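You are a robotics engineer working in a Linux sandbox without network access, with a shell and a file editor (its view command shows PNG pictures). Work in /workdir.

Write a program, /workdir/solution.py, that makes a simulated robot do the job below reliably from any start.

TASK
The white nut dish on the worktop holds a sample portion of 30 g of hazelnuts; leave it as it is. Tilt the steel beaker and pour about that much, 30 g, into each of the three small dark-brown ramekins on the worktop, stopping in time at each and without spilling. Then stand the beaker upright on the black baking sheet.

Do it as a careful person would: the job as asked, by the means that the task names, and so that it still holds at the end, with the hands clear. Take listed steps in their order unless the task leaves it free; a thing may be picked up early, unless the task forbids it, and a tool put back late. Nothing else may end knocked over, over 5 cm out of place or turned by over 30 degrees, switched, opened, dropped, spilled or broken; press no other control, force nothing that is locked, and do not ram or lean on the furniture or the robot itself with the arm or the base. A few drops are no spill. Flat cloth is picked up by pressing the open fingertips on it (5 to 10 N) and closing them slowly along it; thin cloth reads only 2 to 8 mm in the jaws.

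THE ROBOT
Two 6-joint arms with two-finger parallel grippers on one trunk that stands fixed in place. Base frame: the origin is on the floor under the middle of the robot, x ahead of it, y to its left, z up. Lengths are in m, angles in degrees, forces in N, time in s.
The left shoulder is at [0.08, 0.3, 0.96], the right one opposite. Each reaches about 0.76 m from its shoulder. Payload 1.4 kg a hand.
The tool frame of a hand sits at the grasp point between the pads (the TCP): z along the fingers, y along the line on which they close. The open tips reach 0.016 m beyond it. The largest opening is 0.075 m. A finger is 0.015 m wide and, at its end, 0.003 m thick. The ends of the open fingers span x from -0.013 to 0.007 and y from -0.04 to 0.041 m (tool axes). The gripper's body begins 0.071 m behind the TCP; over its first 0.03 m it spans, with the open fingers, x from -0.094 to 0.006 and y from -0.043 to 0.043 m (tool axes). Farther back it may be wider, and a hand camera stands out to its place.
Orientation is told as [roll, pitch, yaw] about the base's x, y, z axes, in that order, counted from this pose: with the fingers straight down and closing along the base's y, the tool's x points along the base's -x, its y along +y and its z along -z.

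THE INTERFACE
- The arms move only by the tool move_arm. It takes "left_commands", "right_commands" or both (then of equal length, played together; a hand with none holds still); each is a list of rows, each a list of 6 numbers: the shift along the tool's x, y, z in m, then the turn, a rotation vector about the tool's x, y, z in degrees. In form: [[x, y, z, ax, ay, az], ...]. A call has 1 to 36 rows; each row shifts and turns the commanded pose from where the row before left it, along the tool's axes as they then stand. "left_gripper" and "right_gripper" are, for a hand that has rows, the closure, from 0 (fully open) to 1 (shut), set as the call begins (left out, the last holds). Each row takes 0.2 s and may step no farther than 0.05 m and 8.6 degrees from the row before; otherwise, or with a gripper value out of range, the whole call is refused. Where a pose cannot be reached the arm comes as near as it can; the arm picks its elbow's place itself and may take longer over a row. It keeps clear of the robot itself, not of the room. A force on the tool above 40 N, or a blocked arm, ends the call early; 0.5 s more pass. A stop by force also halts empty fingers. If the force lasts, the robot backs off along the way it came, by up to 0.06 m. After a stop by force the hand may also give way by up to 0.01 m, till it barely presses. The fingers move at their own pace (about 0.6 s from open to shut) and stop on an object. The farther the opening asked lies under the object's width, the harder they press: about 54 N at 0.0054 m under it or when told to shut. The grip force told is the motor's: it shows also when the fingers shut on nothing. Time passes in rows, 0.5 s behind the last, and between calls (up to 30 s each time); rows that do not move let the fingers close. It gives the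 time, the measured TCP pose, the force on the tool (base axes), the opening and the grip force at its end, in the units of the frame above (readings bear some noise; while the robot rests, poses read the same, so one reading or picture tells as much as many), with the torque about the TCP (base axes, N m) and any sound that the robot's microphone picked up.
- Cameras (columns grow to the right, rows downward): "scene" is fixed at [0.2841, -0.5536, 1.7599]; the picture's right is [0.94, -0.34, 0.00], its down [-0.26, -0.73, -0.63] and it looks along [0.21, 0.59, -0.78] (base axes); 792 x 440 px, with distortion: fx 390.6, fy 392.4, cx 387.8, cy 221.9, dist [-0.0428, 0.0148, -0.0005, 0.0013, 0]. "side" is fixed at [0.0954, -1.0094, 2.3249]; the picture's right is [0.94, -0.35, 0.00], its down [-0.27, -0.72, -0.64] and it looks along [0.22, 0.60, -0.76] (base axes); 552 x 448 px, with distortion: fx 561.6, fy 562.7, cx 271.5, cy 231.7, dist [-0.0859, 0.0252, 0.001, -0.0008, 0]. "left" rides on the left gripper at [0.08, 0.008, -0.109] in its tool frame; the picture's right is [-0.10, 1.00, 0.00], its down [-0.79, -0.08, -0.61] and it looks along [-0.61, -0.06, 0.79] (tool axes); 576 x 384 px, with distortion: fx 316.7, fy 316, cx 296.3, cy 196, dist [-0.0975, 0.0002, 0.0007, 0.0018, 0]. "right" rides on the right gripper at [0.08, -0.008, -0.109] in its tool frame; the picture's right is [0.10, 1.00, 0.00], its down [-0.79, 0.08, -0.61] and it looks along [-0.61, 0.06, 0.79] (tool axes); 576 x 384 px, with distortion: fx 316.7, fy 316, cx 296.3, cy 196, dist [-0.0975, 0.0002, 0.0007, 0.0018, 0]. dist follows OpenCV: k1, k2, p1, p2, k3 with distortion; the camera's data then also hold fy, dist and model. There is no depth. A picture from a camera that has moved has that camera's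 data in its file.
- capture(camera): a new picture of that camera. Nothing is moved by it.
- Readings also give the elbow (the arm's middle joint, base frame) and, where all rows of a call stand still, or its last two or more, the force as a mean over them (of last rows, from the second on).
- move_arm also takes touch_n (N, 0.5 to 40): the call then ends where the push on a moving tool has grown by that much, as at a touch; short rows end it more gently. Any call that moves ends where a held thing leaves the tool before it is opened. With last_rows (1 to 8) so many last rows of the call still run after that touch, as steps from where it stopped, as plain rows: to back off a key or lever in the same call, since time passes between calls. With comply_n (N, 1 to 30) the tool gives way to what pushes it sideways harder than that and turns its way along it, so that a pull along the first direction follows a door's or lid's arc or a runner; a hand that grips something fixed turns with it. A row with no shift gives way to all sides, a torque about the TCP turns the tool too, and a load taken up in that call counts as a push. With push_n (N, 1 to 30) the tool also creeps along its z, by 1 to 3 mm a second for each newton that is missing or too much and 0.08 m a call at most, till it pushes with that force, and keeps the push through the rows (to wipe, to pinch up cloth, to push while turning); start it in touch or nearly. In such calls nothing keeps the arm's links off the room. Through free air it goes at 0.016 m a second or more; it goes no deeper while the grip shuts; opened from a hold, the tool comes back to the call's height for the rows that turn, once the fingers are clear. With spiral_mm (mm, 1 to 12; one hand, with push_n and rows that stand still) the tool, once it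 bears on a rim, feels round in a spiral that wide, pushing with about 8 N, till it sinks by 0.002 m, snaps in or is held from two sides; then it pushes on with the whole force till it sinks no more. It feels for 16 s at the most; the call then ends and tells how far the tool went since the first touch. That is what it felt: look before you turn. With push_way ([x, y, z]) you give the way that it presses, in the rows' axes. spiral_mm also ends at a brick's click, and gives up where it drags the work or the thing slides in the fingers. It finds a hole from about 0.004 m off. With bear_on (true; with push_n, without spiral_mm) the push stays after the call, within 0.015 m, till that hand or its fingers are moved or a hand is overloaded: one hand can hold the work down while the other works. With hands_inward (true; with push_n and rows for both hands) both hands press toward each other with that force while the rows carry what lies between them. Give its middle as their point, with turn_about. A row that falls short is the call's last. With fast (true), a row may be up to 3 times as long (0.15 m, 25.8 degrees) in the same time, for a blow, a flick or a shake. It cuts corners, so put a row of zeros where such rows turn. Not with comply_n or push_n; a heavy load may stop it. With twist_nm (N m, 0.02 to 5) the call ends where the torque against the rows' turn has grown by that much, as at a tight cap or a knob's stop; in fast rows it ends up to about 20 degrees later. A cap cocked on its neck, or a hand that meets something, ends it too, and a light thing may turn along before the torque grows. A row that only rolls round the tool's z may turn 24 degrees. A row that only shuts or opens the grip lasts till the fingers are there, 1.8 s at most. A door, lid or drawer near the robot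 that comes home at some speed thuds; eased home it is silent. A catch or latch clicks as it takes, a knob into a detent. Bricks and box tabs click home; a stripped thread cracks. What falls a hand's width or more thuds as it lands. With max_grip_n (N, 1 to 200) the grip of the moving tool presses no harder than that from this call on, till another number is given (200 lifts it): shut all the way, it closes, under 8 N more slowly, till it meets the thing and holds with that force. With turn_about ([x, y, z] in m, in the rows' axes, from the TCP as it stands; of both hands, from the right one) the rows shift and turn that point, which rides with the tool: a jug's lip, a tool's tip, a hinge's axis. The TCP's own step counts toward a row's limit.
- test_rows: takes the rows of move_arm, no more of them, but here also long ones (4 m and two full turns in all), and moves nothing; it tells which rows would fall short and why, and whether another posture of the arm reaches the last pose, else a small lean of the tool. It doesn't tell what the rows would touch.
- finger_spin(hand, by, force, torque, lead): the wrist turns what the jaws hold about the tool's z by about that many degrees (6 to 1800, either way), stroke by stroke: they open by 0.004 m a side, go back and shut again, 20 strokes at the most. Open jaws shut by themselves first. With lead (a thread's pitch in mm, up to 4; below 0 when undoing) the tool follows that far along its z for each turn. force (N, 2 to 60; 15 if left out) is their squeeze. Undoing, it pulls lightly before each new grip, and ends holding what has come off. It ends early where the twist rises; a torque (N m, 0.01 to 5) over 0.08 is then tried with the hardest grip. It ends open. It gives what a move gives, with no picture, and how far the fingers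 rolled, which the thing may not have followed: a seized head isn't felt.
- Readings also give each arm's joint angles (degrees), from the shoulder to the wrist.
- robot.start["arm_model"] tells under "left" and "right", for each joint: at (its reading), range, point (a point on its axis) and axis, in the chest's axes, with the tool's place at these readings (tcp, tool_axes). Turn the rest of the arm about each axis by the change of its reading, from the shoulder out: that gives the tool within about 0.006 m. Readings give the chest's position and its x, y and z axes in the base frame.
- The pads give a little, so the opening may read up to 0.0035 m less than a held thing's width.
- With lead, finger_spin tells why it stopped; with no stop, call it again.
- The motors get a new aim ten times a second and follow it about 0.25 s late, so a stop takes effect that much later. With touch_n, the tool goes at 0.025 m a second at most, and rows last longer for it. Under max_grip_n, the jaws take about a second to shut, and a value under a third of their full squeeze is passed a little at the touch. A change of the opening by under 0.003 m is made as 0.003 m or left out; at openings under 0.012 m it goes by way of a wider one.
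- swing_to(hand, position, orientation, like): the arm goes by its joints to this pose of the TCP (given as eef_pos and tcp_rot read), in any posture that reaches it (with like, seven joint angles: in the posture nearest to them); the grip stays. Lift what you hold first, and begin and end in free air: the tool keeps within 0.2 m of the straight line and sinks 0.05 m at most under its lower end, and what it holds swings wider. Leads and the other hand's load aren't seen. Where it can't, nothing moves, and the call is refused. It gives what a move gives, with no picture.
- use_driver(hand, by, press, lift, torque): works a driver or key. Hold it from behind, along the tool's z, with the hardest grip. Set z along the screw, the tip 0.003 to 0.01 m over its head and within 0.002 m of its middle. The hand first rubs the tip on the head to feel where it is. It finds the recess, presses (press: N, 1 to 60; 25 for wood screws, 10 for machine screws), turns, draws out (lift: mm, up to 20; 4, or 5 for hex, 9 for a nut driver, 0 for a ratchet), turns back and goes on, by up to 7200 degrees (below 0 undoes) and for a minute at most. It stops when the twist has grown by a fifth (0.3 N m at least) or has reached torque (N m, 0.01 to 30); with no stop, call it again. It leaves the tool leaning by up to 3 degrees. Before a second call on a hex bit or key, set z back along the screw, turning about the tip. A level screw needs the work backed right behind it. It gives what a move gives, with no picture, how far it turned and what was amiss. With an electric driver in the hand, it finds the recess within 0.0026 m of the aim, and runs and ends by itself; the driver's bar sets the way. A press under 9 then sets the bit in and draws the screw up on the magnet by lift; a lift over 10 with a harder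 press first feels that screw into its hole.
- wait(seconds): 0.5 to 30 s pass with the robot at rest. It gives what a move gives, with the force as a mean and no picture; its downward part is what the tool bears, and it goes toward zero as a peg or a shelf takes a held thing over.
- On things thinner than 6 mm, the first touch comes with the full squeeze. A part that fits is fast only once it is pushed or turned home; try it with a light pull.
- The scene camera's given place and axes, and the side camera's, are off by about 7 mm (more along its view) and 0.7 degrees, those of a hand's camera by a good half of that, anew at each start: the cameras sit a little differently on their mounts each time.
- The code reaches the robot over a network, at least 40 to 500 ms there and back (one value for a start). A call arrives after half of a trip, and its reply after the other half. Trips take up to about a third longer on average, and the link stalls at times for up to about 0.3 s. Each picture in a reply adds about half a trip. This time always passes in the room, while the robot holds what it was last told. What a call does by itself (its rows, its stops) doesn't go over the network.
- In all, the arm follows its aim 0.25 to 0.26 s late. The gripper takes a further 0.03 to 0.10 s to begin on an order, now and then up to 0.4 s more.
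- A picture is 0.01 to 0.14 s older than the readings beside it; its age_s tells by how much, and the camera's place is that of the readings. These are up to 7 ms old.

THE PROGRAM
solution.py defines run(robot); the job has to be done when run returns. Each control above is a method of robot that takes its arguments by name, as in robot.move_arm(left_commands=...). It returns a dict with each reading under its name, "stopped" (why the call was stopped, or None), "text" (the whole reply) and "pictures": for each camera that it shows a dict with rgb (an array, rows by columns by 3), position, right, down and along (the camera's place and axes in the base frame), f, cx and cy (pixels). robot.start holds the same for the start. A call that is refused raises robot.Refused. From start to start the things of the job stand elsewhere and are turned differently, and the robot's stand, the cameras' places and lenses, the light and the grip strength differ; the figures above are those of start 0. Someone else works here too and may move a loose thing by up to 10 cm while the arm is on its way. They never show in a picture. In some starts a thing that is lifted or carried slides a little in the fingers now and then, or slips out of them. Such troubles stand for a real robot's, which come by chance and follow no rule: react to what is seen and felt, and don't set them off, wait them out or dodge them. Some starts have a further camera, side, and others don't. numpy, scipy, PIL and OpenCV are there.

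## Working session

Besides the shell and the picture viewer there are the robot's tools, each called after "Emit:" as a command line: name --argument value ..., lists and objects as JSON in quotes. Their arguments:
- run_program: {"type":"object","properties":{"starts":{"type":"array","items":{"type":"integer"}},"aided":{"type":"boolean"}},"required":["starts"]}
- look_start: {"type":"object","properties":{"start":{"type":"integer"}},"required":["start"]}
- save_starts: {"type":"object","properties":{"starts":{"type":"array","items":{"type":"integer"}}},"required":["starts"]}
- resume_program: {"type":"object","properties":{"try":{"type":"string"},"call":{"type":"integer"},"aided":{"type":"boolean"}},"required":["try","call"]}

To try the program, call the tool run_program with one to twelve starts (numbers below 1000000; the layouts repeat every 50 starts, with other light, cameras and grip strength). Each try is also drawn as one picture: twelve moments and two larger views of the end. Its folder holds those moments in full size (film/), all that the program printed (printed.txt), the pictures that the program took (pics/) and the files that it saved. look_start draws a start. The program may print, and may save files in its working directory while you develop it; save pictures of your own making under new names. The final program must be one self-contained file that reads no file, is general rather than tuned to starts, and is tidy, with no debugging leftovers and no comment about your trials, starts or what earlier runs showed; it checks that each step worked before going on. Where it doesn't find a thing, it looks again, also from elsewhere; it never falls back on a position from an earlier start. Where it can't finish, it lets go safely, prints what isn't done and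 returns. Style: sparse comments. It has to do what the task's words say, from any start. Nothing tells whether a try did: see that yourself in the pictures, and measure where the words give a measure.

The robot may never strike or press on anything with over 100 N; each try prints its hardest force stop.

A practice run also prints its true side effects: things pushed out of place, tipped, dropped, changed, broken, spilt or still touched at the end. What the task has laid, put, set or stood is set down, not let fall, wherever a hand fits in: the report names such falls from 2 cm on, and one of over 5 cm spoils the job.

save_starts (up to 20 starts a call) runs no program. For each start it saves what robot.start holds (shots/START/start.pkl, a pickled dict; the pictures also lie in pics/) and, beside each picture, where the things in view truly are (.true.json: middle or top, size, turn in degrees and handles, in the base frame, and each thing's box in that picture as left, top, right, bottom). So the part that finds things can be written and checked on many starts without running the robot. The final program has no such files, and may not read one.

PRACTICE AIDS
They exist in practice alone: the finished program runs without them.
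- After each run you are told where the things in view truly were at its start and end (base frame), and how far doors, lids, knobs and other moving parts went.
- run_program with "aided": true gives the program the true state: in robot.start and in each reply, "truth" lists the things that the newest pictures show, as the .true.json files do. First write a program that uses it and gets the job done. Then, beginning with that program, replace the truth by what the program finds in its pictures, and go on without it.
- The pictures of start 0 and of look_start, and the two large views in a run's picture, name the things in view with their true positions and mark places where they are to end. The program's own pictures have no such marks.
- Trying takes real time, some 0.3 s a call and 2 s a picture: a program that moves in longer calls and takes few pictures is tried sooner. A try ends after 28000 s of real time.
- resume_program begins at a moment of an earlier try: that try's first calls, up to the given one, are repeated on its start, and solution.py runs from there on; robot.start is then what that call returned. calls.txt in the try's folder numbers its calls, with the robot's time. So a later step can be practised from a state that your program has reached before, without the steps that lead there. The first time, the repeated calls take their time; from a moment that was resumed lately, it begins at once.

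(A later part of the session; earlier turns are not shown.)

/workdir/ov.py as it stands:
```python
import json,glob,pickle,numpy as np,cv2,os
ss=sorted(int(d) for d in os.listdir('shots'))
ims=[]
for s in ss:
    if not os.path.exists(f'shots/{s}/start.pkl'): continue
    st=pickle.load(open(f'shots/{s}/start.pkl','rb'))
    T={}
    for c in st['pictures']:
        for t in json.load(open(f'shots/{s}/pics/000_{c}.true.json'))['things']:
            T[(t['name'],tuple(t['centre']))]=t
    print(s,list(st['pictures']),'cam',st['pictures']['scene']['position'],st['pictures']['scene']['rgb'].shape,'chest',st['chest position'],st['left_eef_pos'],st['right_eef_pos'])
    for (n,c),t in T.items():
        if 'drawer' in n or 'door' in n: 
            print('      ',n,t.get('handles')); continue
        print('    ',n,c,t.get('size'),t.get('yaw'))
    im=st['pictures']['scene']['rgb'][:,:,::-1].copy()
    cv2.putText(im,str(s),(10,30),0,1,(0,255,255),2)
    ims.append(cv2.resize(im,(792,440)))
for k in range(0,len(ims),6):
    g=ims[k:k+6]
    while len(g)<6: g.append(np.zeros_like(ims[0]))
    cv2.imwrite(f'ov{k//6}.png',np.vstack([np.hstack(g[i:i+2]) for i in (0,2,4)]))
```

View /workdir/ov0.png

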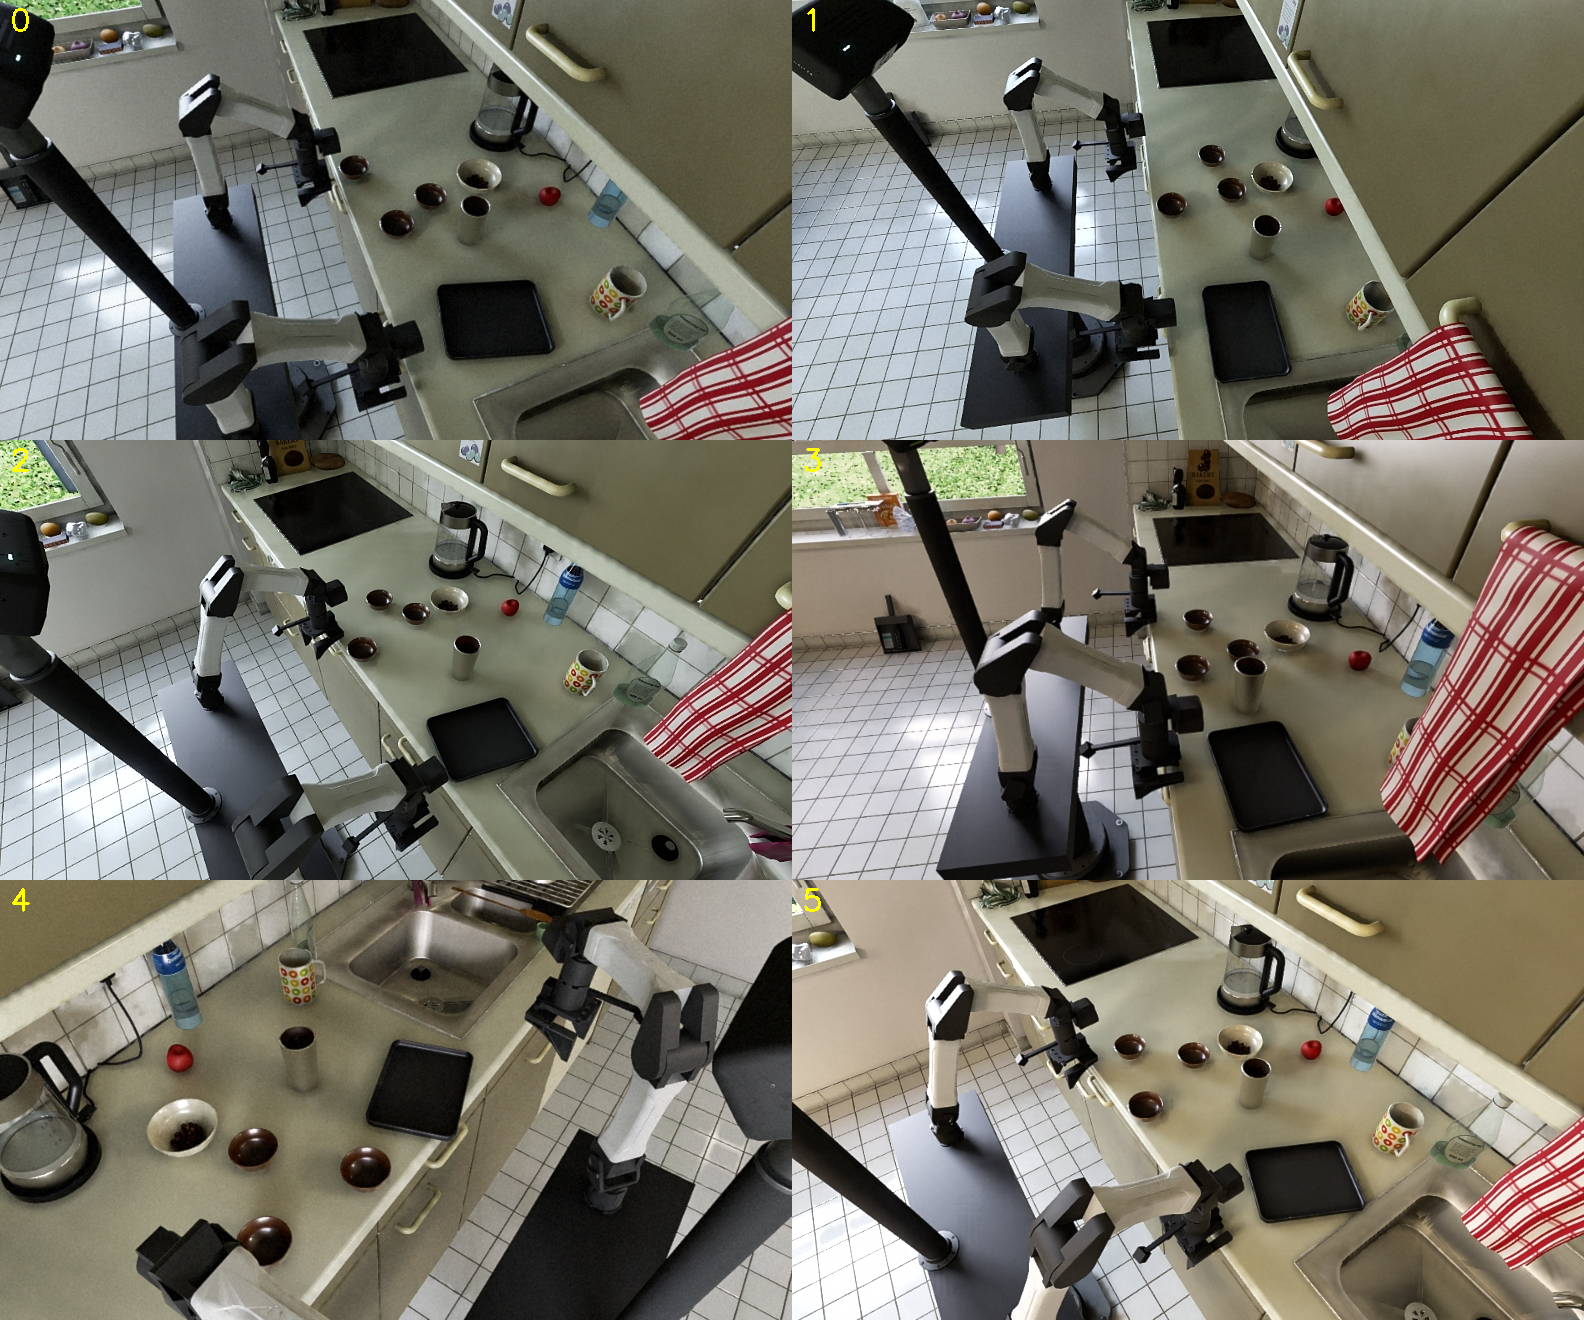

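```bash
cd /workdir; cat > z.py <<'E'
import json,pickle,numpy as np,cv2
out=[]
for s in [3,4,10,32,35,38]:
    st=pickle.load(open(f'shots/{s}/start.pkl','rb'))
    T=json.load(open(f'shots/{s}/pics/000_scene.true.json'))['things']
    b=np.array([t['box'] for t in T if t['name'] in('steel beaker','ramekin')])
    cx=(b[:,0].min()+b[:,2].max())//2; cy=(b[:,1].min()+b[:,3].max())//2
    im=st['pictures']['scene']['rgb'][:,:,::-1]
    im=cv2.copyMakeBorder(im,150,150,150,150,0)
    out.append(cv2.resize(im[cy+150-100:cy+150+100,cx+150-130:cx+150+130],None,fx=2.5,fy=2.5,interpolation=cv2.INTER_CUBIC))
cv2.imwrite('z.png',np.vstack([np.hstack(out[i:i+2]) for i in (0,2,4)]))
E
python3 z.py
```

```text
(no output)
```

View /workdir/z.png

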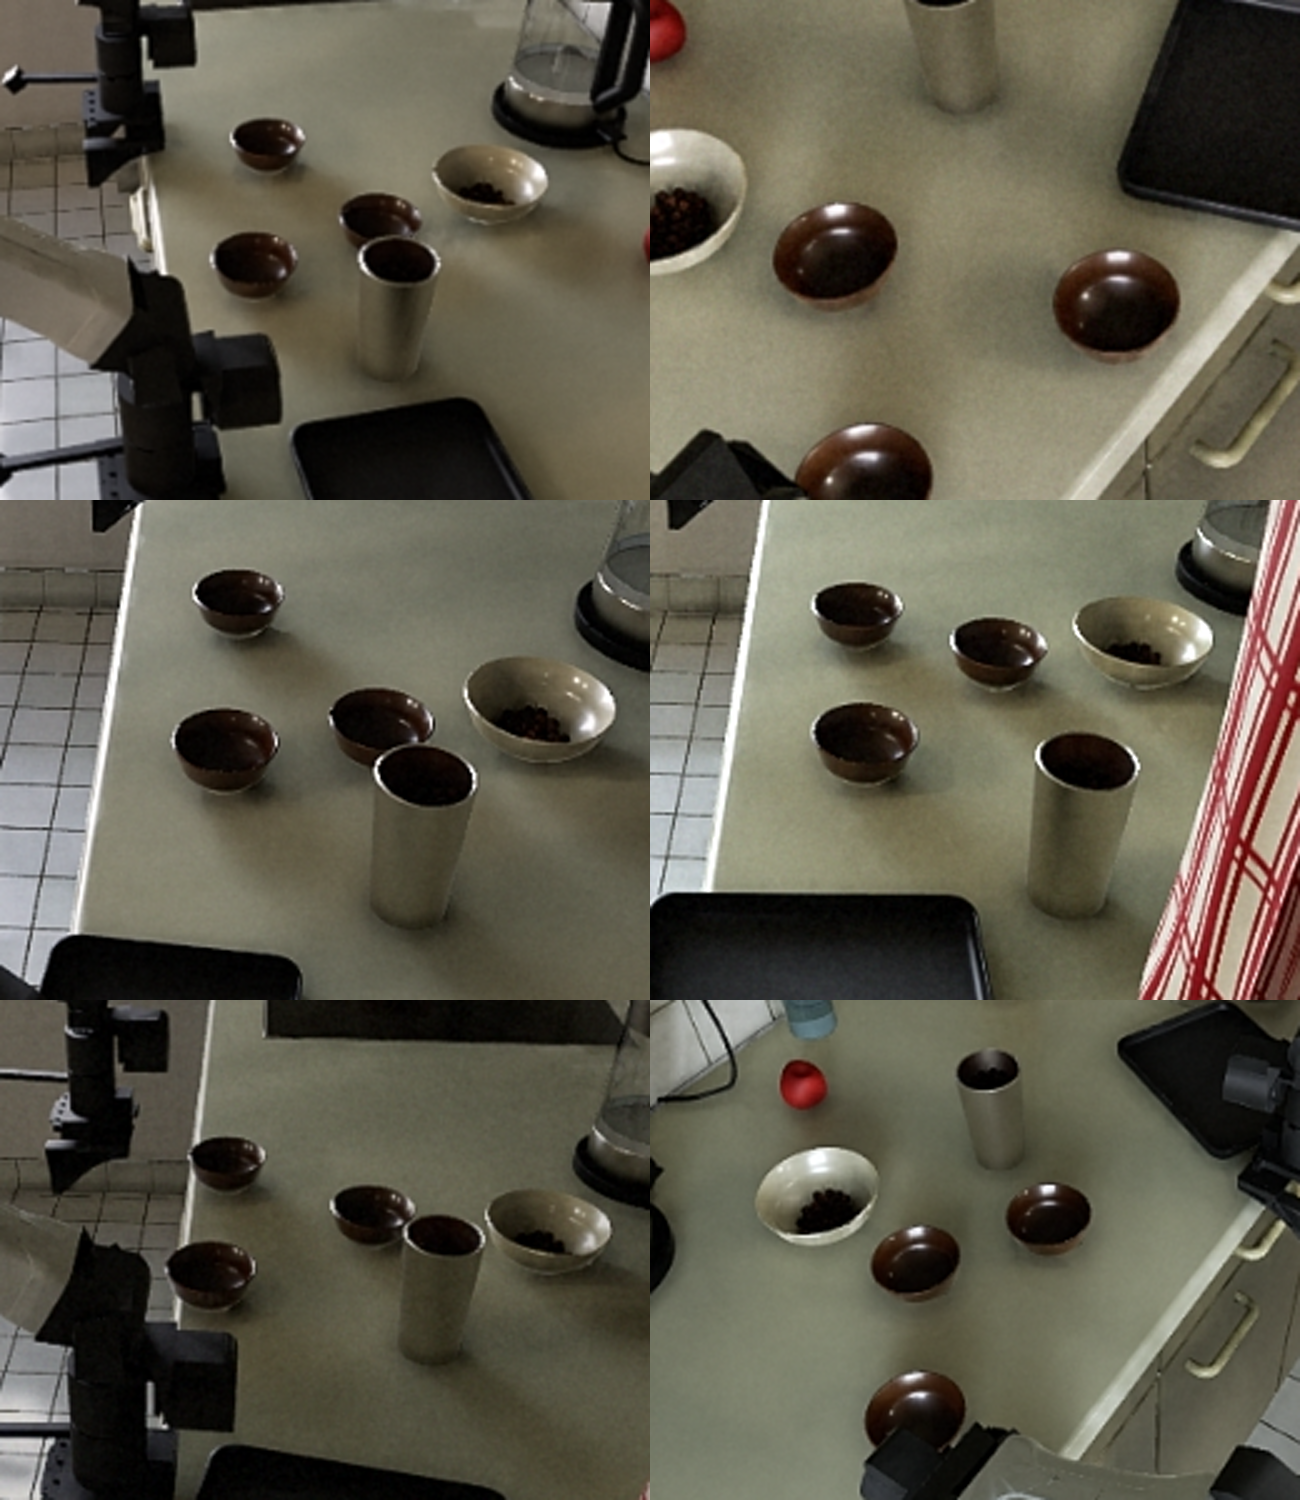

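```bash
cd /workdir; pip list 2>/dev/null; which gcc g++ cc clang; lscpu | grep -E "Model name|Flags" | cut -c1-600; python3 - <<'E'
import pickle,numpy as np
from scipy.spatial.transform import Rotation as Rot
np.set_printoptions(precision=4,suppress=True)
for s in [0,4,13]:
  st=pickle.load(open(f'shots/{s}/start.pkl','rb'))
  for h in('left','right'):
    m=st['arm_model'][h]
    P=np.array(m['point']);A=np.array(m['axis']);at=np.array(m['at'])
    tgt=np.array([0,0,0,90,90,90,0.])
    R=np.eye(3);t=np.zeros(3);pts=[];ax=[]
    for i in range(7):
        if i==2: continue
        p=R@P[i]+t;a=R@A[i];pts.append(p);ax.append(a)
        r=Rot.from_rotvec(a*np.radians(tgt[i]-at[i])).as_matrix()
        R=r@R;t=r@(t-p)+p
    print(s,h,at);print(np.hstack([pts,ax]));print(R@m['tcp']+t,(R@np.array(m['tool_axes']).T).T.round(3).tolist())
E
```

```text
0 left [  0.12   7.86   0.   118.26  53.74  90.46  -0.31]
[[ 0.06    0.3    -0.0409  0.      0.     -1.    ]
 [ 0.08    0.2999  0.      0.      1.      0.    ]
 [ 0.08    0.3     0.264   0.      1.     -0.    ]
 [ 0.325   0.3     0.324   0.      1.     -0.    ]
 [ 0.3645  0.3     0.25    1.     -0.      0.0001]
 [ 0.325   0.3     0.2147 -0.     -0.0001  1.    ]]
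[0.281  0.3    0.0837] [[-1.0, -0.0, -0.0], [-0.0, 1.0, 0.0], [0.0, 0.0, -1.0]]
0 right [ -0.19   7.92   0.   118.36  53.61  89.6   -0.22]
[[ 0.06   -0.3    -0.0409  0.      0.      1.    ]
 [ 0.08   -0.2999  0.      0.0001  1.      0.    ]
 [ 0.08   -0.3     0.264   0.0001  1.     -0.    ]
 [ 0.325  -0.3     0.324   0.0001  1.     -0.    ]
 [ 0.3645 -0.3     0.2499 -1.      0.0001  0.    ]
 [ 0.325  -0.3     0.2147 -0.      0.     -1.    ]]
[ 0.281  -0.3     0.0837] [[-1.0, 0.0, 0.0], [0.0, 1.0, 0.0], [-0.0, 0.0, -1.0]]
4 left [-0.21  4.78  0.   87.35 87.42 89.6  -0.29]
[[ 0.06    0.3    -0.0409  0.      0.     -1.    ]
 [ 0.08    0.2999  0.     -0.      1.      0.    ]
 [ 0.08    0.2999  0.264  -0.      1.      0.    ]
 [ 0.325   0.3     0.324  -0.      1.      0.    ]
 [ 0.3645  0.3     0.25    1.      0.     -0.0001]
 [ 0.325   0.3     0.2147  0.0001 -0.0001  1.    ]]
[0.2809 0.3    0.0837] [[-1.0, -0.0, 0.0], [-0.0, 1.0, 0.0], [-0.0, 0.0, -1.0]]
4 right [-36.2    1.5    0.    90.85  88.22  89.55 -35.96]
[[ 0.06   -0.3    -0.0409  0.      0.      1.    ]
 [ 0.08   -0.3     0.     -0.0001  1.      0.    ]
 [ 0.08   -0.3     0.264  -0.0001  1.     -0.    ]
 [ 0.325  -0.2999  0.324  -0.0001  1.      0.    ]
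 [ 0.3645 -0.3     0.25   -1.     -0.0001 -0.    ]
 [ 0.3249 -0.3     0.2147 -0.     -0.     -1.    ]]
[ 0.281  -0.3     0.0837] [[-1.0, -0.0, -0.0], [-0.0, 1.0, -0.0], [-0.0, -0.0, -1.0]]
13 left [ 0.31 26.64  0.   93.06 60.23 89.72 -0.29]
[[ 0.06    0.3    -0.0409  0.      0.     -1.    ]
 [ 0.08    0.3     0.      0.0001  1.      0.    ]
 [ 0.08    0.3     0.264   0.0001  1.     -0.    ]
 [ 0.325   0.3     0.324   0.0001  1.      0.    ]
 [ 0.3645  0.3     0.25    1.     -0.0001  0.0001]
 [ 0.325   0.2999  0.2147 -0.      0.      1.    ]]
[0.281  0.3    0.0837] [[-1.0, 0.0, -0.0], [0.0, 1.0, -0.0], [0.0, -0.0, -1.0]]
13 right [ 0.06 26.18  0.   93.37 59.52 89.45 -0.47]
[[ 0.06   -0.3    -0.0409  0.      0.      1.    ]
 [ 0.08   -0.3     0.      0.      1.      0.    ]
 [ 0.08   -0.2999  0.264   0.      1.      0.    ]
 [ 0.325  -0.3     0.324   0.      1.      0.    ]
 [ 0.3645 -0.3     0.25   -1.      0.      0.0001]
 [ 0.325  -0.3     0.2147 -0.0001  0.0001 -1.    ]]
[ 0.281  -0.3     0.0837] [[-1.0, -0.0, 0.0], [-0.0, 1.0, 0.0], [-0.0, 0.0, -1.0]]which: no gcc in (/usr/local/sbin:/usr/local/bin:/usr/sbin:/usr/bin:/sbin:/bin)
which: no g++ in (/usr/local/sbin:/usr/local/bin:/usr/sbin:/usr/bin:/sbin:/bin)
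which: no cc in (/usr/local/sbin:/usr/local/bin:/usr/sbin:/usr/bin:/sbin:/bin)
which: no clang in (/usr/local/sbin:/usr/local/bin:/usr/sbin:/usr/bin:/sbin:/bin)
bash: lscpu: command not found
```

```bash
cd /workdir; mkdir -p dev && mv ov.py z.py ov*.png z.png dev/; cat > dev/kin.py <<'E'
import time, pickle
import numpy as np, cv2
from scipy.spatial.transform import Rotation as Rot

UP = np.array([0., 0., 1.])
DOWN_POSE = np.diag([-1., 1., -1.])
SIDE = {'left': 1., 'right': -1.}
LIMITS = np.array([[-140, 140], [-85, 115], [3, 172], [-86, 86], [-86, 86], [-116, 116]], float)
UPPER, FORE, FORE_BEND = 0.264, np.hypot(0.245, 0.06), np.arctan2(0.06, 0.245)
CAM_AT = {'left': np.array([0.08, 0.008, -0.109]), 'right': np.array([0.08, -0.008, -0.109])}

def unit(v):
    return np.asarray(v, float) / np.linalg.norm(v)

def rot(axis, deg):
    return Rot.from_rotvec(unit(axis) * np.radians(deg)).as_matrix()

def rpy(angles):
    return Rot.from_euler('xyz', angles, degrees=True).as_matrix() @ DOWN_POSE

def to_rpy(R):
    return Rot.from_matrix(R @ DOWN_POSE).as_euler('xyz', degrees=True)

def fk(hand, q):
    q = np.asarray(q, float)
    A = rot([0, 0, 1], q[0])
    sh = np.array([0.06, 0.3 * SIDE[hand], 0.96]) + A @ [0.02, 0, 0]
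    A = A @ rot([0, 1, 0], q[1]); el = sh + A @ [0, 0, UPPER]
    A = A @ rot([0, 1, 0], q[2] - 90); j4 = el + A @ [0.245, 0, 0.06]
    A = A @ rot([0, 1, 0], q[3] - 90); w = j4 + A @ [0, 0, -0.074]
    R = A @ rot([1, 0, 0], q[4]) @ rot([0, 0, 1], q[5]) @ DOWN_POSE
    return w + R @ [0.044, 0, 0.1663], R

def ik(hand, p, R):
    p, R = np.asarray(p, float), np.asarray(R, float)
    w = p - R @ np.array([0.044, 0, 0.1663]) - [0.06, 0.3 * SIDE[hand], 0.96]
    q1 = np.arctan2(w[..., 1], w[..., 0])
    c, s = np.cos(q1), np.sin(q1)
    def local(v):
        return c * v[..., 0] + s * v[..., 1], c * v[..., 1] - s * v[..., 0], v[..., 2]
    zx, zy, zz = local(R[..., 2])
    q5 = np.arcsin(np.clip(zy, -1, 1))
    pitch = np.arctan2(-zx, -zz)
    xx, xy, xz = local(R[..., 0]); yx, yy, yz = local(R[..., 1])
    cp, sp = np.cos(pitch), np.sin(pitch)
    q6 = np.arctan2(-(cp * yx - sp * yz), -(cp * xx - sp * xz))
    r = np.hypot(w[..., 0], w[..., 1]) - 0.02 + 0.074 * sp
    z = w[..., 2] + 0.074 * cp
    d = np.hypot(r, z)
    bend = np.arccos(np.clip((d * d - UPPER ** 2 - FORE ** 2) / (2 * UPPER * FORE), -1, 1))
    q2 = np.arctan2(r, z) - np.arctan2(FORE * np.sin(bend), UPPER + FORE * np.cos(bend))
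    q3 = bend + FORE_BEND
    q4 = (pitch - q2 - q3 + 2 * np.pi) % (2 * np.pi) - np.pi
    q4 = (q4 + 2 * np.pi) % (2 * np.pi) - np.pi
    q4 = (pitch + np.pi - q2 - q3 + np.pi) % (2 * np.pi) - np.pi
    return np.degrees(np.stack([q1, q2, q3, q4, q5, q6], -1)), UPPER + FORE - d

def joints(hand, reading):
    a = np.array(reading[hand + '_joint angles']); s = SIDE[hand]
    return np.array([-s * a[0], a[1], a[3], a[4], s * (a[5] - 90), s * a[6]])

def look_pose(hand, eye, target, down_hint):
    s = SIDE[hand]
    C = np.array([[-0.10 * s, 1, 0], [-0.79, -0.08 * s, -0.61], [-0.61, -0.06 * s, 0.79]]).T
    U, _, V = np.linalg.svd(C); C = U @ V
    a = unit(np.subtract(target, eye)); r = unit(np.cross(down_hint, a)); d = np.cross(a, r)
    R = np.array([r, d, a]).T @ C.T
    return np.asarray(eye) - R @ CAM_AT[hand], R
E
python3 - <<'E'
import sys;sys.path.insert(0,'dev')
from kin import *
np.set_printoptions(precision=4,suppress=True)
for s in [0,4,13,26,37]:
  st=pickle.load(open(f'shots/{s}/start.pkl','rb'))
  for h in SIDE:
    q=joints(h,st);p,R=fk(h,q)
    print(q,p-st[h+'_eef_pos'],to_rpy(R)-st[h+'_tcp_rot'],ik(h,p,R)[0]-q)
for i in range(5):
    q=np.random.uniform(LIMITS[:,0]*.5,LIMITS[:,1]*.6);q[1]=abs(q[1]);q[2]+=15
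    print(ik('left',*fk('left',q))[0]-q)
# look poses
for eye,t in [((0.5,0.2,1.12),(0.646,0.105,0.94)),((0.6,0.14,1.14),(0.646,0.105,0.94)),((0.62,0.17,1.12),(0.76,0.13,0.94))]:
  for dh in [(1,0,0),(-1,0,0),(0,1,0),(0,-1,0)]:
    p,R=look_pose('left',eye,t,dh);print(eye,dh,p,R[:,2],*ik('left',p,R))
E
```

```text
[ -0.1   7.9 118.3  53.7   0.5  -0.3] [-0.0003  0.0004 -0.0005] [0.0005 0.0026 0.    ] [-0. -0. -0.  0. -0.  0.]
[ -0.2   7.9 118.4  53.6   0.4   0.2] [-0.0002  0.      0.0001] [-0.0004 -0.0014 -0.    ] [ 0. -0. -0.  0.  0. -0.]
[ 0.2  4.8 87.3 87.4 -0.4 -0.3] [ 0.0004 -0.0001  0.0001] [ 0.0026 -0.1021 -0.    ] [ 0. -0.  0. -0. -0. -0.]
[-36.2   1.5  90.8  88.2   0.5  36. ] [0.0003 0.0001 0.0001] [-0.0016 -0.0894 -0.0015] [-0. -0. -0.  0. -0.  0.]
[-0.3 26.6 93.1 60.2 -0.3 -0.3] [-0.0001 -0.0001 -0.0001] [ 0.0005 -0.0016  0.    ] [-0. -0. -0.  0.  0.  0.]
[ 0.1 26.2 93.4 59.5  0.6  0.5] [-0.      0.0002 -0.0002] [ 0.0921 -0.0052  0.1   ] [ 0. -0.  0. -0.  0. -0.]
[ 15.4   7.2 119.   53.3  -0.4 -15.9] [-0.0001 -0.0003  0.0003] [ 0.0523  0.0095 -0.0005] [ 0. -0.  0.  0.  0. -0.]
[ -0.2   8.  118.3  53.4   0.4   0.2] [-0.      0.     -0.0001] [-0.001  -0.0014 -0.    ] [ 0. -0.  0. -0. -0. -0.]
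[  0.3   7.8 118.3  53.6   0.3  -0.2] [ 0.0002  0.0002 -0.    ] [ 0.001 -0.099  0.1  ] [ 0. -0. -0.  0.  0. -0.]
[ 11.    7.6 118.7  53.6   0.2 -11.1] [-0.0002  0.0001  0.0004] [ 0.0155 -0.0596  0.0001] [ 0.  0. -0.  0.  0. -0.]
[ 0.  0. -0.  0. -0.  0.]
[ 0.  0.  0. -0.  0. -0.]
[ 0.  0. -0.  0. -0.  0.]
[ 0. -0.  0. -0. -0.  0.]
[-0. -0.  0. -0.  0. -0.]
(0.5, 0.2, 1.12) (1, 0, 0) [0.5765 0.1478 1.0212] [-0.0352 -0.4671 -0.8835] [ -7.1878  63.0713  13.7608 101.6422 -27.8927  12.7836] -0.09911585371024267
(0.5, 0.2, 1.12) (-1, 0, 0) [0.5813 0.1495 1.0242] [ 0.9579 -0.1333 -0.2541] [ -23.4738   20.3684  121.7743  -36.8873   15.027  -141.396 ] 0.21270197526682766
(0.5, 0.2, 1.12) (0, 1, 0) [0.5783 0.1459 1.0236] [ 0.3159 -0.8657 -0.3884] [  1.3866  41.0209  72.8416  28.9299 -60.815   93.5786] 0.06706959013367253
(0.5, 0.2, 1.12) (0, -1, 0) [0.5796 0.1514 1.0218] [ 0.6068  0.2652 -0.7493] [-28.6843  45.92    43.7157  61.9684  31.5983 -58.3022] 0.01752865177620133
(0.6, 0.14, 1.14) (1, 0, 0) [0.627  0.1171 1.0093] [-0.4211 -0.157  -0.8933] [-12.9558  70.6329  13.7608 118.3879 -14.3267  13.5823] -0.22902556529053908
(0.6, 0.14, 1.14) (-1, 0, 0) [0.6328 0.1174 1.0105] [ 0.7709 -0.1091 -0.6275] [ -22.7293   29.4925   88.0308   12.2769   11.3745 -152.1944] 0.10462437419986348
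(0.6, 0.14, 1.14) (0, 1, 0) [0.6299 0.1143 1.0104] [ 0.1525 -0.7355 -0.6601] [ -3.5248  68.6073  13.7608  80.9777 -46.445  100.7463] -0.028580374252419438
(0.6, 0.14, 1.14) (0, -1, 0) [0.63   0.1202 1.0094] [ 0.1972  0.4693 -0.8607] [-28.5057  67.785   13.7608 101.8221  30.4358 -51.611 ] -0.138041734184445
(0.62, 0.17, 1.12) (1, 0, 0) [0.6995 0.1461 1.013 ] [-0.0081 -0.2176 -0.976 ] [ -9.41    66.8004  13.7608  97.8174 -12.4738  15.2524] -0.21475191428297136
(0.62, 0.17, 1.12) (-1, 0, 0) [0.7043 0.1471 1.0165] [ 0.9654 -0.0559 -0.2548] [ -18.3974   43.368    87.2377  -25.34     14.5735 -157.4027] 0.10247875099327008
(0.62, 0.17, 1.12) (0, 1, 0) [0.7016 0.1437 1.0152] [ 0.4144 -0.7387 -0.5316] [ -0.3862  71.6607  13.7608  56.3127 -47.3804  96.2093] -0.035053225058132575
(0.62, 0.17, 1.12) (0, -1, 0) [0.7021 0.1495 1.0143] [ 0.5429  0.4652 -0.6992] [-25.1491  68.7182  13.7608  74.7301  40.677  -57.9939] -0.10472384561912218
```

```bash
cd /workdir; cat > dev/arm0.py <<'E'
np.set_printoptions(precision=4, suppress=True, linewidth=160)
class Bot:
    def __init__(s, robot):
        s.robot = robot; s.r = robot.start
        s.cmd = {h: (np.array(s.r[h + '_eef_pos']), rpy(s.r[h + '_tcp_rot'])) for h in SIDE}
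        s.n = 0; s.log = []
    def pose(s, h):
        return np.array(s.r[h + '_eef_pos']), rpy(s.r[h + '_tcp_rot'])
    def follow(s, h, poses, **kw):
        rows = []; p, R = s.cmd[h]
        for p2, R2 in poses:
            rows.append(list(R.T @ (p2 - p)) + list(Rot.from_matrix(R.T @ R2).as_rotvec(degrees=True)))
            p, R = p2, R2
        for i in range(0, len(rows), 36):
            t = time.time()
            s.r = s.robot.move_arm(**{h + '_commands': [[float(v) for v in r] for r in rows[i:i + 36]]}, **kw)
            m = s.pose(h)
            print('move', h, len(rows), 'real %.1f' % (time.time() - t), 'clock', s.r['clock'], 'stop', s.r['stopped'], 'err mm', 1000 * (m[0] - p), 'deg', Rot.from_matrix(m[1] @ R.T).as_rotvec(degrees=True), 'F', s.r[h + '_contact_force'], 'open', s.r[h + '_opening'], list(s.r.get('pictures', {})))
            if s.r['stopped']:
                print(s.r['text']); s.cmd[h] = s.pose(h); return False
        s.cmd[h] = (p, R); return True
    def line(s, h, p2, R2=None, step=0.03, ang=7., **kw):
        p, R = s.cmd[h]; R2 = R if R2 is None else R2
        rv = Rot.from_matrix(R.T @ R2).as_rotvec()
        n = int(max(1, np.ceil(np.linalg.norm(p2 - p) / step), np.ceil(np.degrees(np.linalg.norm(rv)) / ang)))
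        return s.follow(h, [(p + (p2 - p) * k / n, R @ Rot.from_rotvec(rv * k / n).as_matrix()) for k in range(1, n + 1)], **kw)
    def joint(s, h, q2, **kw):
        q = ik(h, *s.cmd[h])[0]; q2 = np.asarray(q2, float)
        for n in range(1, 200):
            P = [fk(h, q + (q2 - q) * k / n) for k in range(n + 1)]
            if all(np.linalg.norm(a[0] - b[0]) < 0.04 and Rot.from_matrix(a[1].T @ b[1]).magnitude() < np.radians(8) for a, b in zip(P, P[1:])): break
        return s.follow(h, P[1:], **kw)
    def snap(s, cam, tag=''):
        t = time.time(); r = s.robot.capture(camera=cam)
        print('snap', cam, tag, 'real %.1f' % (time.time() - t), list(r.keys()) if s.n == 0 else '')
        s.n += 1
        pickle.dump(r, open('snap_%03d_%s_%s.pkl' % (s.n, cam, tag), 'wb'))
        return r
def things(r, name):
    return [t for t in r['truth'] if t['name'] == name]
def side_R(yaw, pitch):
    return rot([0, 0, 1], yaw) @ rot([0, 1, 0], pitch - 90) @ DOWN_POSE
E
cat > dev/e1.py <<'E'
def run(robot):
    b = Bot(robot)
    print(robot.start['truth'])
    T = robot.start
    bk = np.array(things(T, 'steel beaker')[0]['centre'])
    b.line('left', b.cmd['left'][0] + [0, 0, 0.18]); print(b.r['text'])
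    b.line('right', b.cmd['right'][0] + [0, 0, 0.18])
    for i in range(2): b.line('right', b.cmd['right'][0])
    b.joint('left', ik('left', np.array([0.60, 0.2, 1.10]), side_R(-15, 45) @ rot([0, 0, 1], 100))[0]); r = b.snap('left', 'a'); print(r['text']); print(r.get('truth'))
    b.joint('left', ik('left', np.array([0.69, 0.16, 1.05]), side_R(-15, 30) @ rot([0, 0, 1], 110))[0]); r = b.snap('left', 'b'); print(r.get('truth'))
    b.joint('left', ik('left', np.array([0.62, 0.1, 1.02]), side_R(-20, 45) @ rot([0, 0, 1], 110))[0]); r = b.snap('left', 'c')
    b.joint('left', ik('left', np.array([0.62, 0.02, 1.13]), side_R(-30, 40) @ rot([0, 0, 1], -110))[0]); r = b.snap('left', 'd')
    b.joint('left', ik('left', np.array([0.45, 0.3, 1.12]), side_R(0, 60))[0]); r = b.snap('left', 'e')
    yaw = np.degrees(np.arctan2(bk[1] + 0.3, bk[0] - 0.06)); u = rot([0, 0, 1], yaw) @ [1, 0, 0]
    R = side_R(yaw, 25); g = np.array([bk[0], bk[1], 0.92 + 0.07])
    b.joint('right', ik('right', g - 0.12 * u + [0, 0, 0.08], R)[0]); b.snap('right', 'f')
    b.line('right', g - 0.07 * u + [0, 0, 0.02]); r = b.snap('right', 'g'); print(r['text']); b.snap('scene', 'g'); b.snap('left', 'g')
E
cat dev/kin.py dev/arm0.py dev/e1.py > solution.py; python3 - <<'E'
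from solution import *
for p,y,pt,r in [([0.60,0.2,1.10],-15,45,100),([0.69,0.16,1.05],-15,30,110),([0.62,0.1,1.02],-20,45,110),([0.62,0.02,1.13],-30,40,-110),([0.45,0.3,1.12],0,60,0)]:
    print(ik('left',np.array(p),side_R(y,pt)@rot([0,0,1],r)))
E
```

```text
(array([-15.0218,  24.1681,  64.9755,  45.8564,   0.0154, -99.9846]), np.float64(0.05067886359580531))
(array([ -16.5702,   36.6314,   70.4772,   12.9008,    1.3598, -109.2148]), np.float64(0.06191688454429539))
(array([ -24.6278,   32.9145,   71.3599,   30.8191,    3.2706, -106.7241]), np.float64(0.06381814591545165))
(array([-20.8188,  53.1388,  13.7608,  63.4646,  -7.0207, 104.0687]), np.float64(-0.006020552441611038))
(array([ 0.    , 16.8283, 53.9239, 79.2478,  0.    , -0.    ]), np.float64(0.03136805770133283))
```

```bash
cd /workdir; sed -i 's/\[0.62, 0.02, 1.13\]/[0.60, 0.03, 1.11]/' dev/e1.py; cat dev/kin.py dev/arm0.py dev/e1.py > solution.py
```

```text
(no output)
```

Emit:
run_program --starts '[0]' --aided true

```text
start 0: the program ran to its end; ended at 35 s after 20 calls; force stops 0; side effects: ramekin was pushed out of place; picture: runs/003_start0/film.png
truly, at the start (base frame, m): steel beaker middle [0.697, -0.036, 0.983], turned 83.0 degrees; ramekin middle [0.523, 0.042, 0.941], turned 62.0 degrees; ramekin middle [0.478, 0.288, 0.941], turned -143.0 degrees; ramekin middle [0.646, 0.105, 0.941], turned 174.0 degrees; small baking sheet middle [0.643, -0.268, 0.929], turned 164.0 degrees; bowl cupboard drawer middle [0.649, 0.3, 0.792], slid to 0.0 (shut 0.0, open 0.41); food box cupboard drawer middle [0.65, -0.215, 0.793], slid to 0.0 (shut 0.0, open 0.41)
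truly, at the end (base frame, m): steel beaker middle [0.697, -0.036, 0.983], turned 83.0 degrees; ramekin middle [0.517, 0.035, 0.941], turned 66.0 degrees; ramekin middle [0.478, 0.288, 0.941], turned -143.0 degrees; ramekin middle [0.588, 0.087, 0.941], turned -108.0 degrees; small baking sheet middle [0.643, -0.268, 0.929], turned 164.0 degrees; food box cupboard drawer middle [0.65, -0.215, 0.793], slid to 0.0 (shut 0.0, open 0.41); nut dish middle [0.81, 0.13, 0.943], turned 0.0 degrees; tomato middle [0.973, 0.003, 0.944], turned 0.0 degrees; bowl cupboard drawer middle [0.649, 0.3, 0.792], slid to 0.0 (shut 0.0, open 0.41); spotted mug middle [0.91, -0.336, 0.974], turned -130.0 degrees
truly, parts that move: bowl cupboard drawer slides from 0 (shut) to 410 (open) mm: 0 at the start, 0 to 0 on the way, 0 at the end; food box cupboard drawer slides from 0 (shut) to 410 (open) mm: 0 at the start, 0 to 0 on the way, 0 at the end; lid turns from 0 (shut) to 82 (open) degrees: -0 at the start, -0 to -0 on the way, -0 at the end; switch turns from 0 (shut) to 14 (open) degrees: 0 at the start, 0 to 0 on the way, 0 at the end
], 'size': [0.24, 0.18, 0.018], 'yaw': 164.0, 'tilt': 0, 'foot_top_z': [0.92, 0.938]}, {'name': 'nut dish', 'centre': [0.81, 0.13, 0.943], 'size': [0.13, 0.124, 0.046], 'yaw': 0.0, 'tilt': 0, 'foot_top_z': [0.92, 0.966]}, {'name': 'bowl cupboard drawer', 'centre': [0.649, 0.3, 0.792], 'handles': [[0.418, 0.3, 0.822]], 'moves': 'slides', 'axis': [-1.0, 0.0, 0.0], 'now': 0.0, 'shut_open': [0.0, 0.41]}, {'name': 'switch', 'centre': [0.997, 0.21, 0.954], 'handles': [[0.998, 0.205, 0.958]], 'moves': 'turns', 'axis': [0.98, 0.21, 0.0], 'pivot': [0.989, 0.248, 0.954], 'now': 0.0, 'shut_open': [0.0, 14.0]}, {'name': 'glass kettle', 'centre': [0.981, 0.285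, 1.039], 'size': [0.206, 0.144, 0.215], 'yaw': -78.0, 'tilt': 0, 'foot_top_z': [0.932, 1.147], 'handles': [[0.999, 0.202, 1.072]]}, {'name': 'tomato', 'centre': [0.973, 0.003, 0.944], 'size': [0.056, 0.056, 0.05], 'yaw': 0.0, 'tilt': 7, 'foot_top_z': [0.914, 0.973]}, {'name': 'kettle base', 'centre': [0.975, 0.315, 0.929], 'size': [0.172, 0.172, 0.019], 'yaw': -78.0, 'tilt': 0, 'foot_top_z': [0.92, 0.939]}, {'name': 'lid', 'centre': [0.977, 0.31, 1.138], 'handles': [[0.972, 0.328, 1.162]], 'moves': 'turns', 'axis': [0.98, 0.21, 0.0], 'pivot': [0.988, 0.253, 1.138], 'now': -0.0, 'shut_open': [0.0, 82.0]}, {'name': 'kettle base cord', 'centre': [1.077, 0.098, 0.959], 'corners': [[1.022, 0.238, 0.926], [1.022, 0.238, 0.926], [1.065, 0.025, 0.973], [1.103, 0.022, 1.089]], 'top_z': 1.095}, {'name': 'food box cupboard drawer', 'centre': [0.65, -0.215, 0.793], 'handles': [[0.418, -0.215, 0.82]], 'moves': 'slides', 'axis': [-1.0, 0.0, 0.0], 'now': 0.0, 'shut_open': [0.0, 0.41]}]
move left 3 real 4.0 clock 15.5 stop None err mm [  4.6  -0.1 -27.9] deg [ 0.1267 -1.2384 -0.2111] F [-4.5, 2.6, -1.6] open 0.0749 []
snap left c real 2.1 
move left 27 real 14.9 clock 22.5 stop None err mm [ -2.   -0.7 -32.4] deg [ 0.6976 -0.0734 -0.1028] F [-7.4, 1.7, -3.9] open 0.0749 []
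snap left d real 2.8 
move left 12 real 7.3 clock 26.6 stop None err mm [  2.4  -2.9 -31.7] deg [-0.4316 -0.3011  0.0489] F [7.8, -1.7, 4.2] open 0.0749 []
snap left e real 2.1 
move right 10 real 4.2 clock 30.2 stop None err mm [ -3.3434  -0.2563 -24.2   ] deg [ 0.3824 -0.4917 -0.0478] F [-2.1, -1.1, -0.2] open 0.0749 []
snap right f real 2.5 
move right 3 real 3.5 clock 32.5 stop None err mm [ -4.7337  -0.8995 -30.2   ] deg [ 0.0041  0.3259 -0.1396] F [-7.5, -3.0, -0.6] open 0.0749 []
snap right g real 1.8 
taken
snap scene g real 2.6 
snap left g real 2.1
```

```bash
cd /workdir; ls runs/003_start0 runs/003_start0/*/; cut -c1-260 runs/003_start0/printed.txt; cat runs/003_start0/calls.txt | cut -c1-200
```

```text
runs/003_start0:
calls.txt
film
film.png
pics
printed.txt
snap_001_left_a.pkl
snap_002_left_b.pkl
snap_003_left_c.pkl
snap_004_left_d.pkl
snap_005_left_e.pkl
snap_006_right_f.pkl
snap_007_right_g.pkl
snap_008_scene_g.pkl
snap_009_left_g.pkl
solution.py

runs/003_start0/film/:
00_0s.png
01_5s.png
02_5s.png
03_11s.png
04_16s.png
05_16s.png
06_23s.png
07_23s.png
08_30s.png
09_34s.png
10_34s.png
11_35s.png

runs/003_start0/pics/:
000_left.json
000_left.png
000_right.json
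000_right.png
000_scene.json
000_scene.png
000_side.json
000_side.png
008_left.json
008_left.png
010_left.json
010_left.png
012_left.json
012_left.png
016_left.json
016_left.png
018_left.json
018_left.png
021_right.json
021_right.png
023_right.json
023_right.png
024_scene.json
024_scene.png
025_left.json
025_left.png
[{'name': 'steel beaker', 'centre': [0.697, -0.036, 0.983], 'size': [0.072, 0.072, 0.125], 'yaw': 83.0, 'tilt': 0, 'foot_top_z': [0.92, 1.045]}, {'name': 'ramekin', 'centre': [0.523, 0.042, 0.941], 'size': [0.09, 0.086, 0.041], 'yaw': 62.0, 'tilt': 0, 'foot_to
move left 6 real 4.0 clock 2.0 stop None err mm [ -0.7   0.2 -31.6] deg [-0.0028 -0.4     0.    ] F [-1.2, -0.1, -0.2] open 0.0749 []
clock: 2.0
left_eef_pos: [0.3054, 0.3011, 1.0337]
left_tcp_rot: [0.5, -0.5, -0.4]
left_contact_force: [-1.2, -0.1, -0.2]
left_moment: [0.02, 0.0, -0.03]
left_opening: 0.0749
left_grip_force: 0.0
left_joint angles: [0.1, 4.4, 0.0, 87.6, 87.5, 90.5, -0.3]
left_elbow: [0.1, 0.3, 1.223]
left hand out of reach, approached as far as the arm can: row 6 (row 6: joint 4 at its end (1 is at the shoulder); short by 0.03 m and 0.0 degrees)
right_eef_pos: [0.3059, -0.3, 0.8843]
right_tcp_rot: [0.4, -0.1, 0.0]
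right_contact_force: [-0.1, 0.4, -0.1]
right_moment: [0.01, -0.05, 0.01]
right_opening: 0.0749
right_grip_force: 0.1
right_joint angles: [-0.2, 7.9, 0.0, 118.4, 53.6, 89.6, -0.2]
right_elbow: [0.116, -0.3002, 1.2209]
left joints allow a turn about the tool's z of: [120.0, -120.0]
chest position: [-0.0001, -0.0, 0.96]
chest axes: [[1.0, 0.0, 0.0], [0.0, 1.0, 0.0], [0.0, 0.0, 1.0]]
move right 7 real 4.1 clock 4.2 stop None err mm [  0.4   0.2 -31.2] deg [ 0.  -0.2  0. ] F [-3.6, -1.3, -1.2] open 0.0749 []
move right 1 real 1.8 clock 5.3 stop None err mm [  0.4   0.2 -31.2] deg [ 0.  -0.2  0. ] F [-4.0, -1.4, -2.4] open 0.0749 []
move right 1 real 3.0 clock 6.5 stop None err mm [  0.5   0.2 -31.1] deg [ 0.  -0.2  0. ] F [-3.8, -0.9, -1.8] open 0.0749 []
move left 16 real 7.2 clock 10.7 stop None err mm [ -3.9   0.8 -28.3] deg [-0.3789  0.0041  0.3905] F [-7.1, 2.5, -3.1] open 0.0749 []
snap left a real 3.1 ['stopped', 'text', 'taken', 'truth', 'pictures']
taken
[{'name': 'steel beaker', 'centre': [0.697, -0.036, 0.983], 'size': [0.072, 0.072, 0.125], 'yaw': 83.0, 'tilt': 0, 'foot_top_z': [0.92, 1.045]}, {'name': 'ramekin', 'centre': [0.523, 0.042, 0.941], 'size': [0.09, 0.086, 0.041], 'yaw': 62.0, 'tilt': 0, 'foot_to
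move left 4 real 4.3 clock 13.3 stop None err mm [ -0.4   1.9 -19.7] deg [-0.7715 -0.8702  0.0717] F [1.0, 1.1, 3.6] open 0.0749 []
snap left b real 1.9 
[{'name': 'steel beaker', 'centre': [0.697, -0.036, 0.983], 'size': [0.072, 0.072, 0.125], 'yaw': 83.0, 'tilt': 0, 'foot_top_z': [0.92, 1.045]}, {'name': 'ramekin', 'centre': [0.523, 0.042, 0.941], 'size': [0.09, 0.086, 0.041], 'yaw': 62.0, 'tilt': 0, 'foot_to
move left 3 real 4.0 clock 15.5 stop None err mm [  4.6  -0.1 -27.9] deg [ 0.1267 -1.2384 -0.2111] F [-4.5, 2.6, -1.6] open 0.0749 []
snap left c real 2.1 
move left 27 real 14.9 clock 22.5 stop None err mm [ -2.   -0.7 -32.4] deg [ 0.6976 -0.0734 -0.1028] F [-7.4, 1.7, -3.9] open 0.0749 []
snap left d real 2.8 
move left 12 real 7.3 clock 26.6 stop None err mm [  2.4  -2.9 -31.7] deg [-0.4316 -0.3011  0.0489] F [7.8, -1.7, 4.2] open 0.0749 []
snap left e real 2.1 
move right 10 real 4.2 clock 30.2 stop None err mm [ -3.3434  -0.2563 -24.2   ] deg [ 0.3824 -0.4917 -0.0478] F [-2.1, -1.1, -0.2] open 0.0749 []
snap right f real 2.5 
move right 3 real 3.5 clock 32.5 stop None err mm [ -4.7337  -0.8995 -30.2   ] deg [ 0.0041  0.3259 -0.1396] F [-7.5, -3.0, -0.6] open 0.0749 []
snap right g real 1.8 
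taken
snap scene g real 2.6 
snap left g real 2.1 
1 2.0 s move_arm
2 4.2 s move_arm
3 5.3 s move_arm
4 6.5 s move_arm
5 10.7 s move_arm
6 11.1 s capture
7 13.3 s move_arm
8 13.8 s capture
9 15.5 s move_arm
10 15.9 s capture
11 22.5 s move_arm
12 23.0 s capture
13 26.6 s move_arm
14 27.0 s capture
15 30.2 s move_arm
16 30.6 s capture
17 32.5 s move_arm
18 32.9 s capture
19 33.6 s capture
20 34.3 s capture
```

View /workdir/runs/003_start0/film.png

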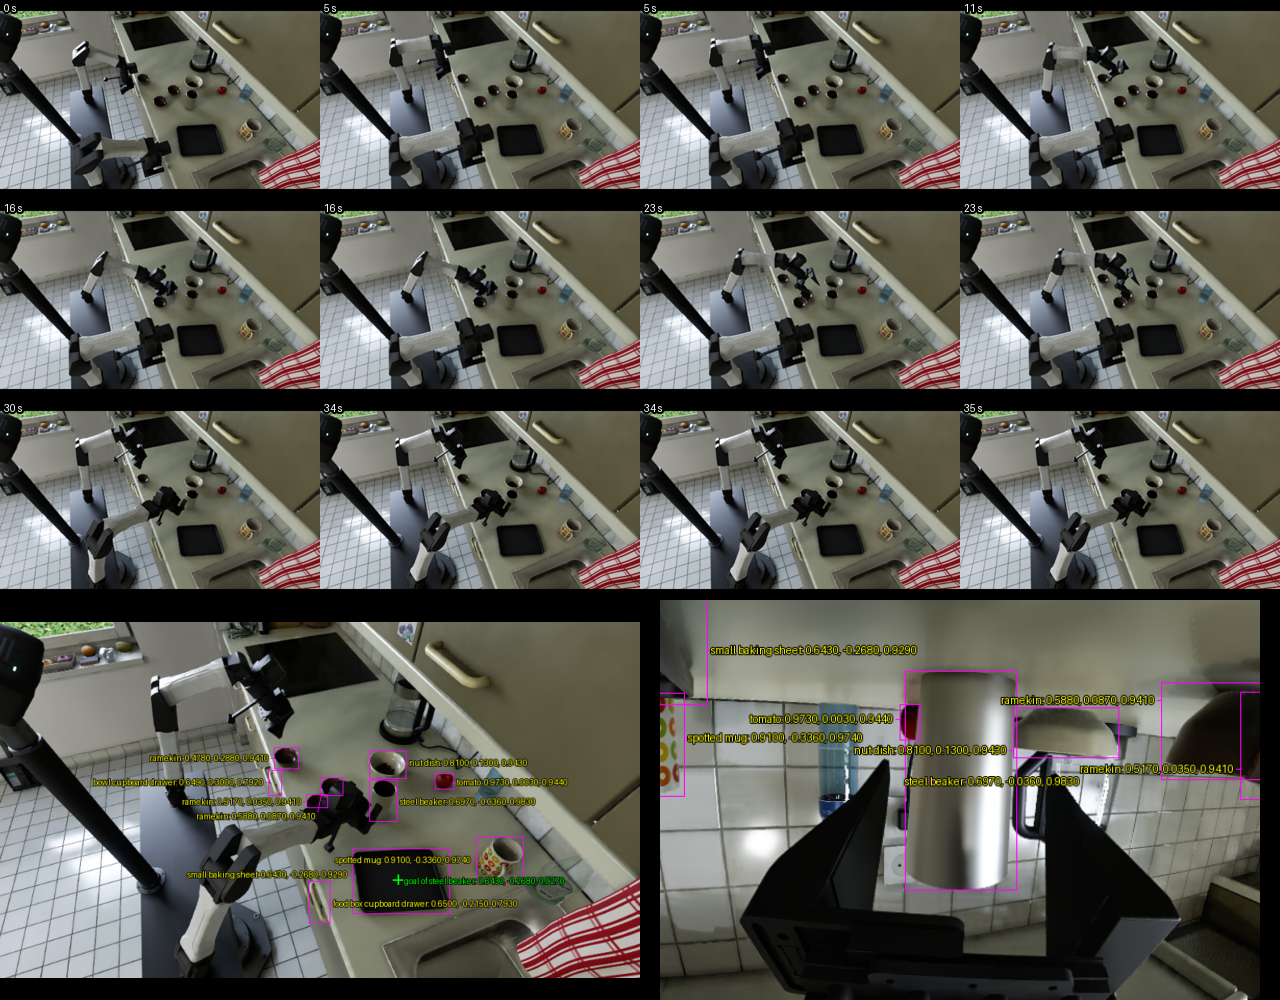

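```bash
cd /workdir; cat > dev/mont.py <<'E'
import sys,cv2,numpy as np
out,cols,scale=sys.argv[1],int(sys.argv[2]),float(sys.argv[3])
ims=[]
for f in sys.argv[4:]:
    im=cv2.imread(f); im=cv2.resize(im,None,fx=scale,fy=scale,interpolation=cv2.INTER_CUBIC if scale>1 else cv2.INTER_AREA)
    cv2.putText(im,f.split('/')[-1][:-4],(4,14),0,0.5,(0,255,255),1); ims.append(im)
h=max(i.shape[0] for i in ims);w=max(i.shape[1] for i in ims)
ims=[cv2.copyMakeBorder(i,0,h-i.shape[0],0,w-i.shape[1],0) for i in ims]
while len(ims)%cols: ims.append(np.zeros_like(ims[0]))
cv2.imwrite(out,np.vstack([np.hstack(ims[i:i+cols]) for i in range(0,len(ims),cols)]))
E
P=runs/003_start0/pics; python3 dev/mont.py m.png 2 1.3 $P/008_left.png $P/010_left.png $P/012_left.png $P/016_left.png $P/021_right.png $P/023_right.png
```

```text
(no output)
```

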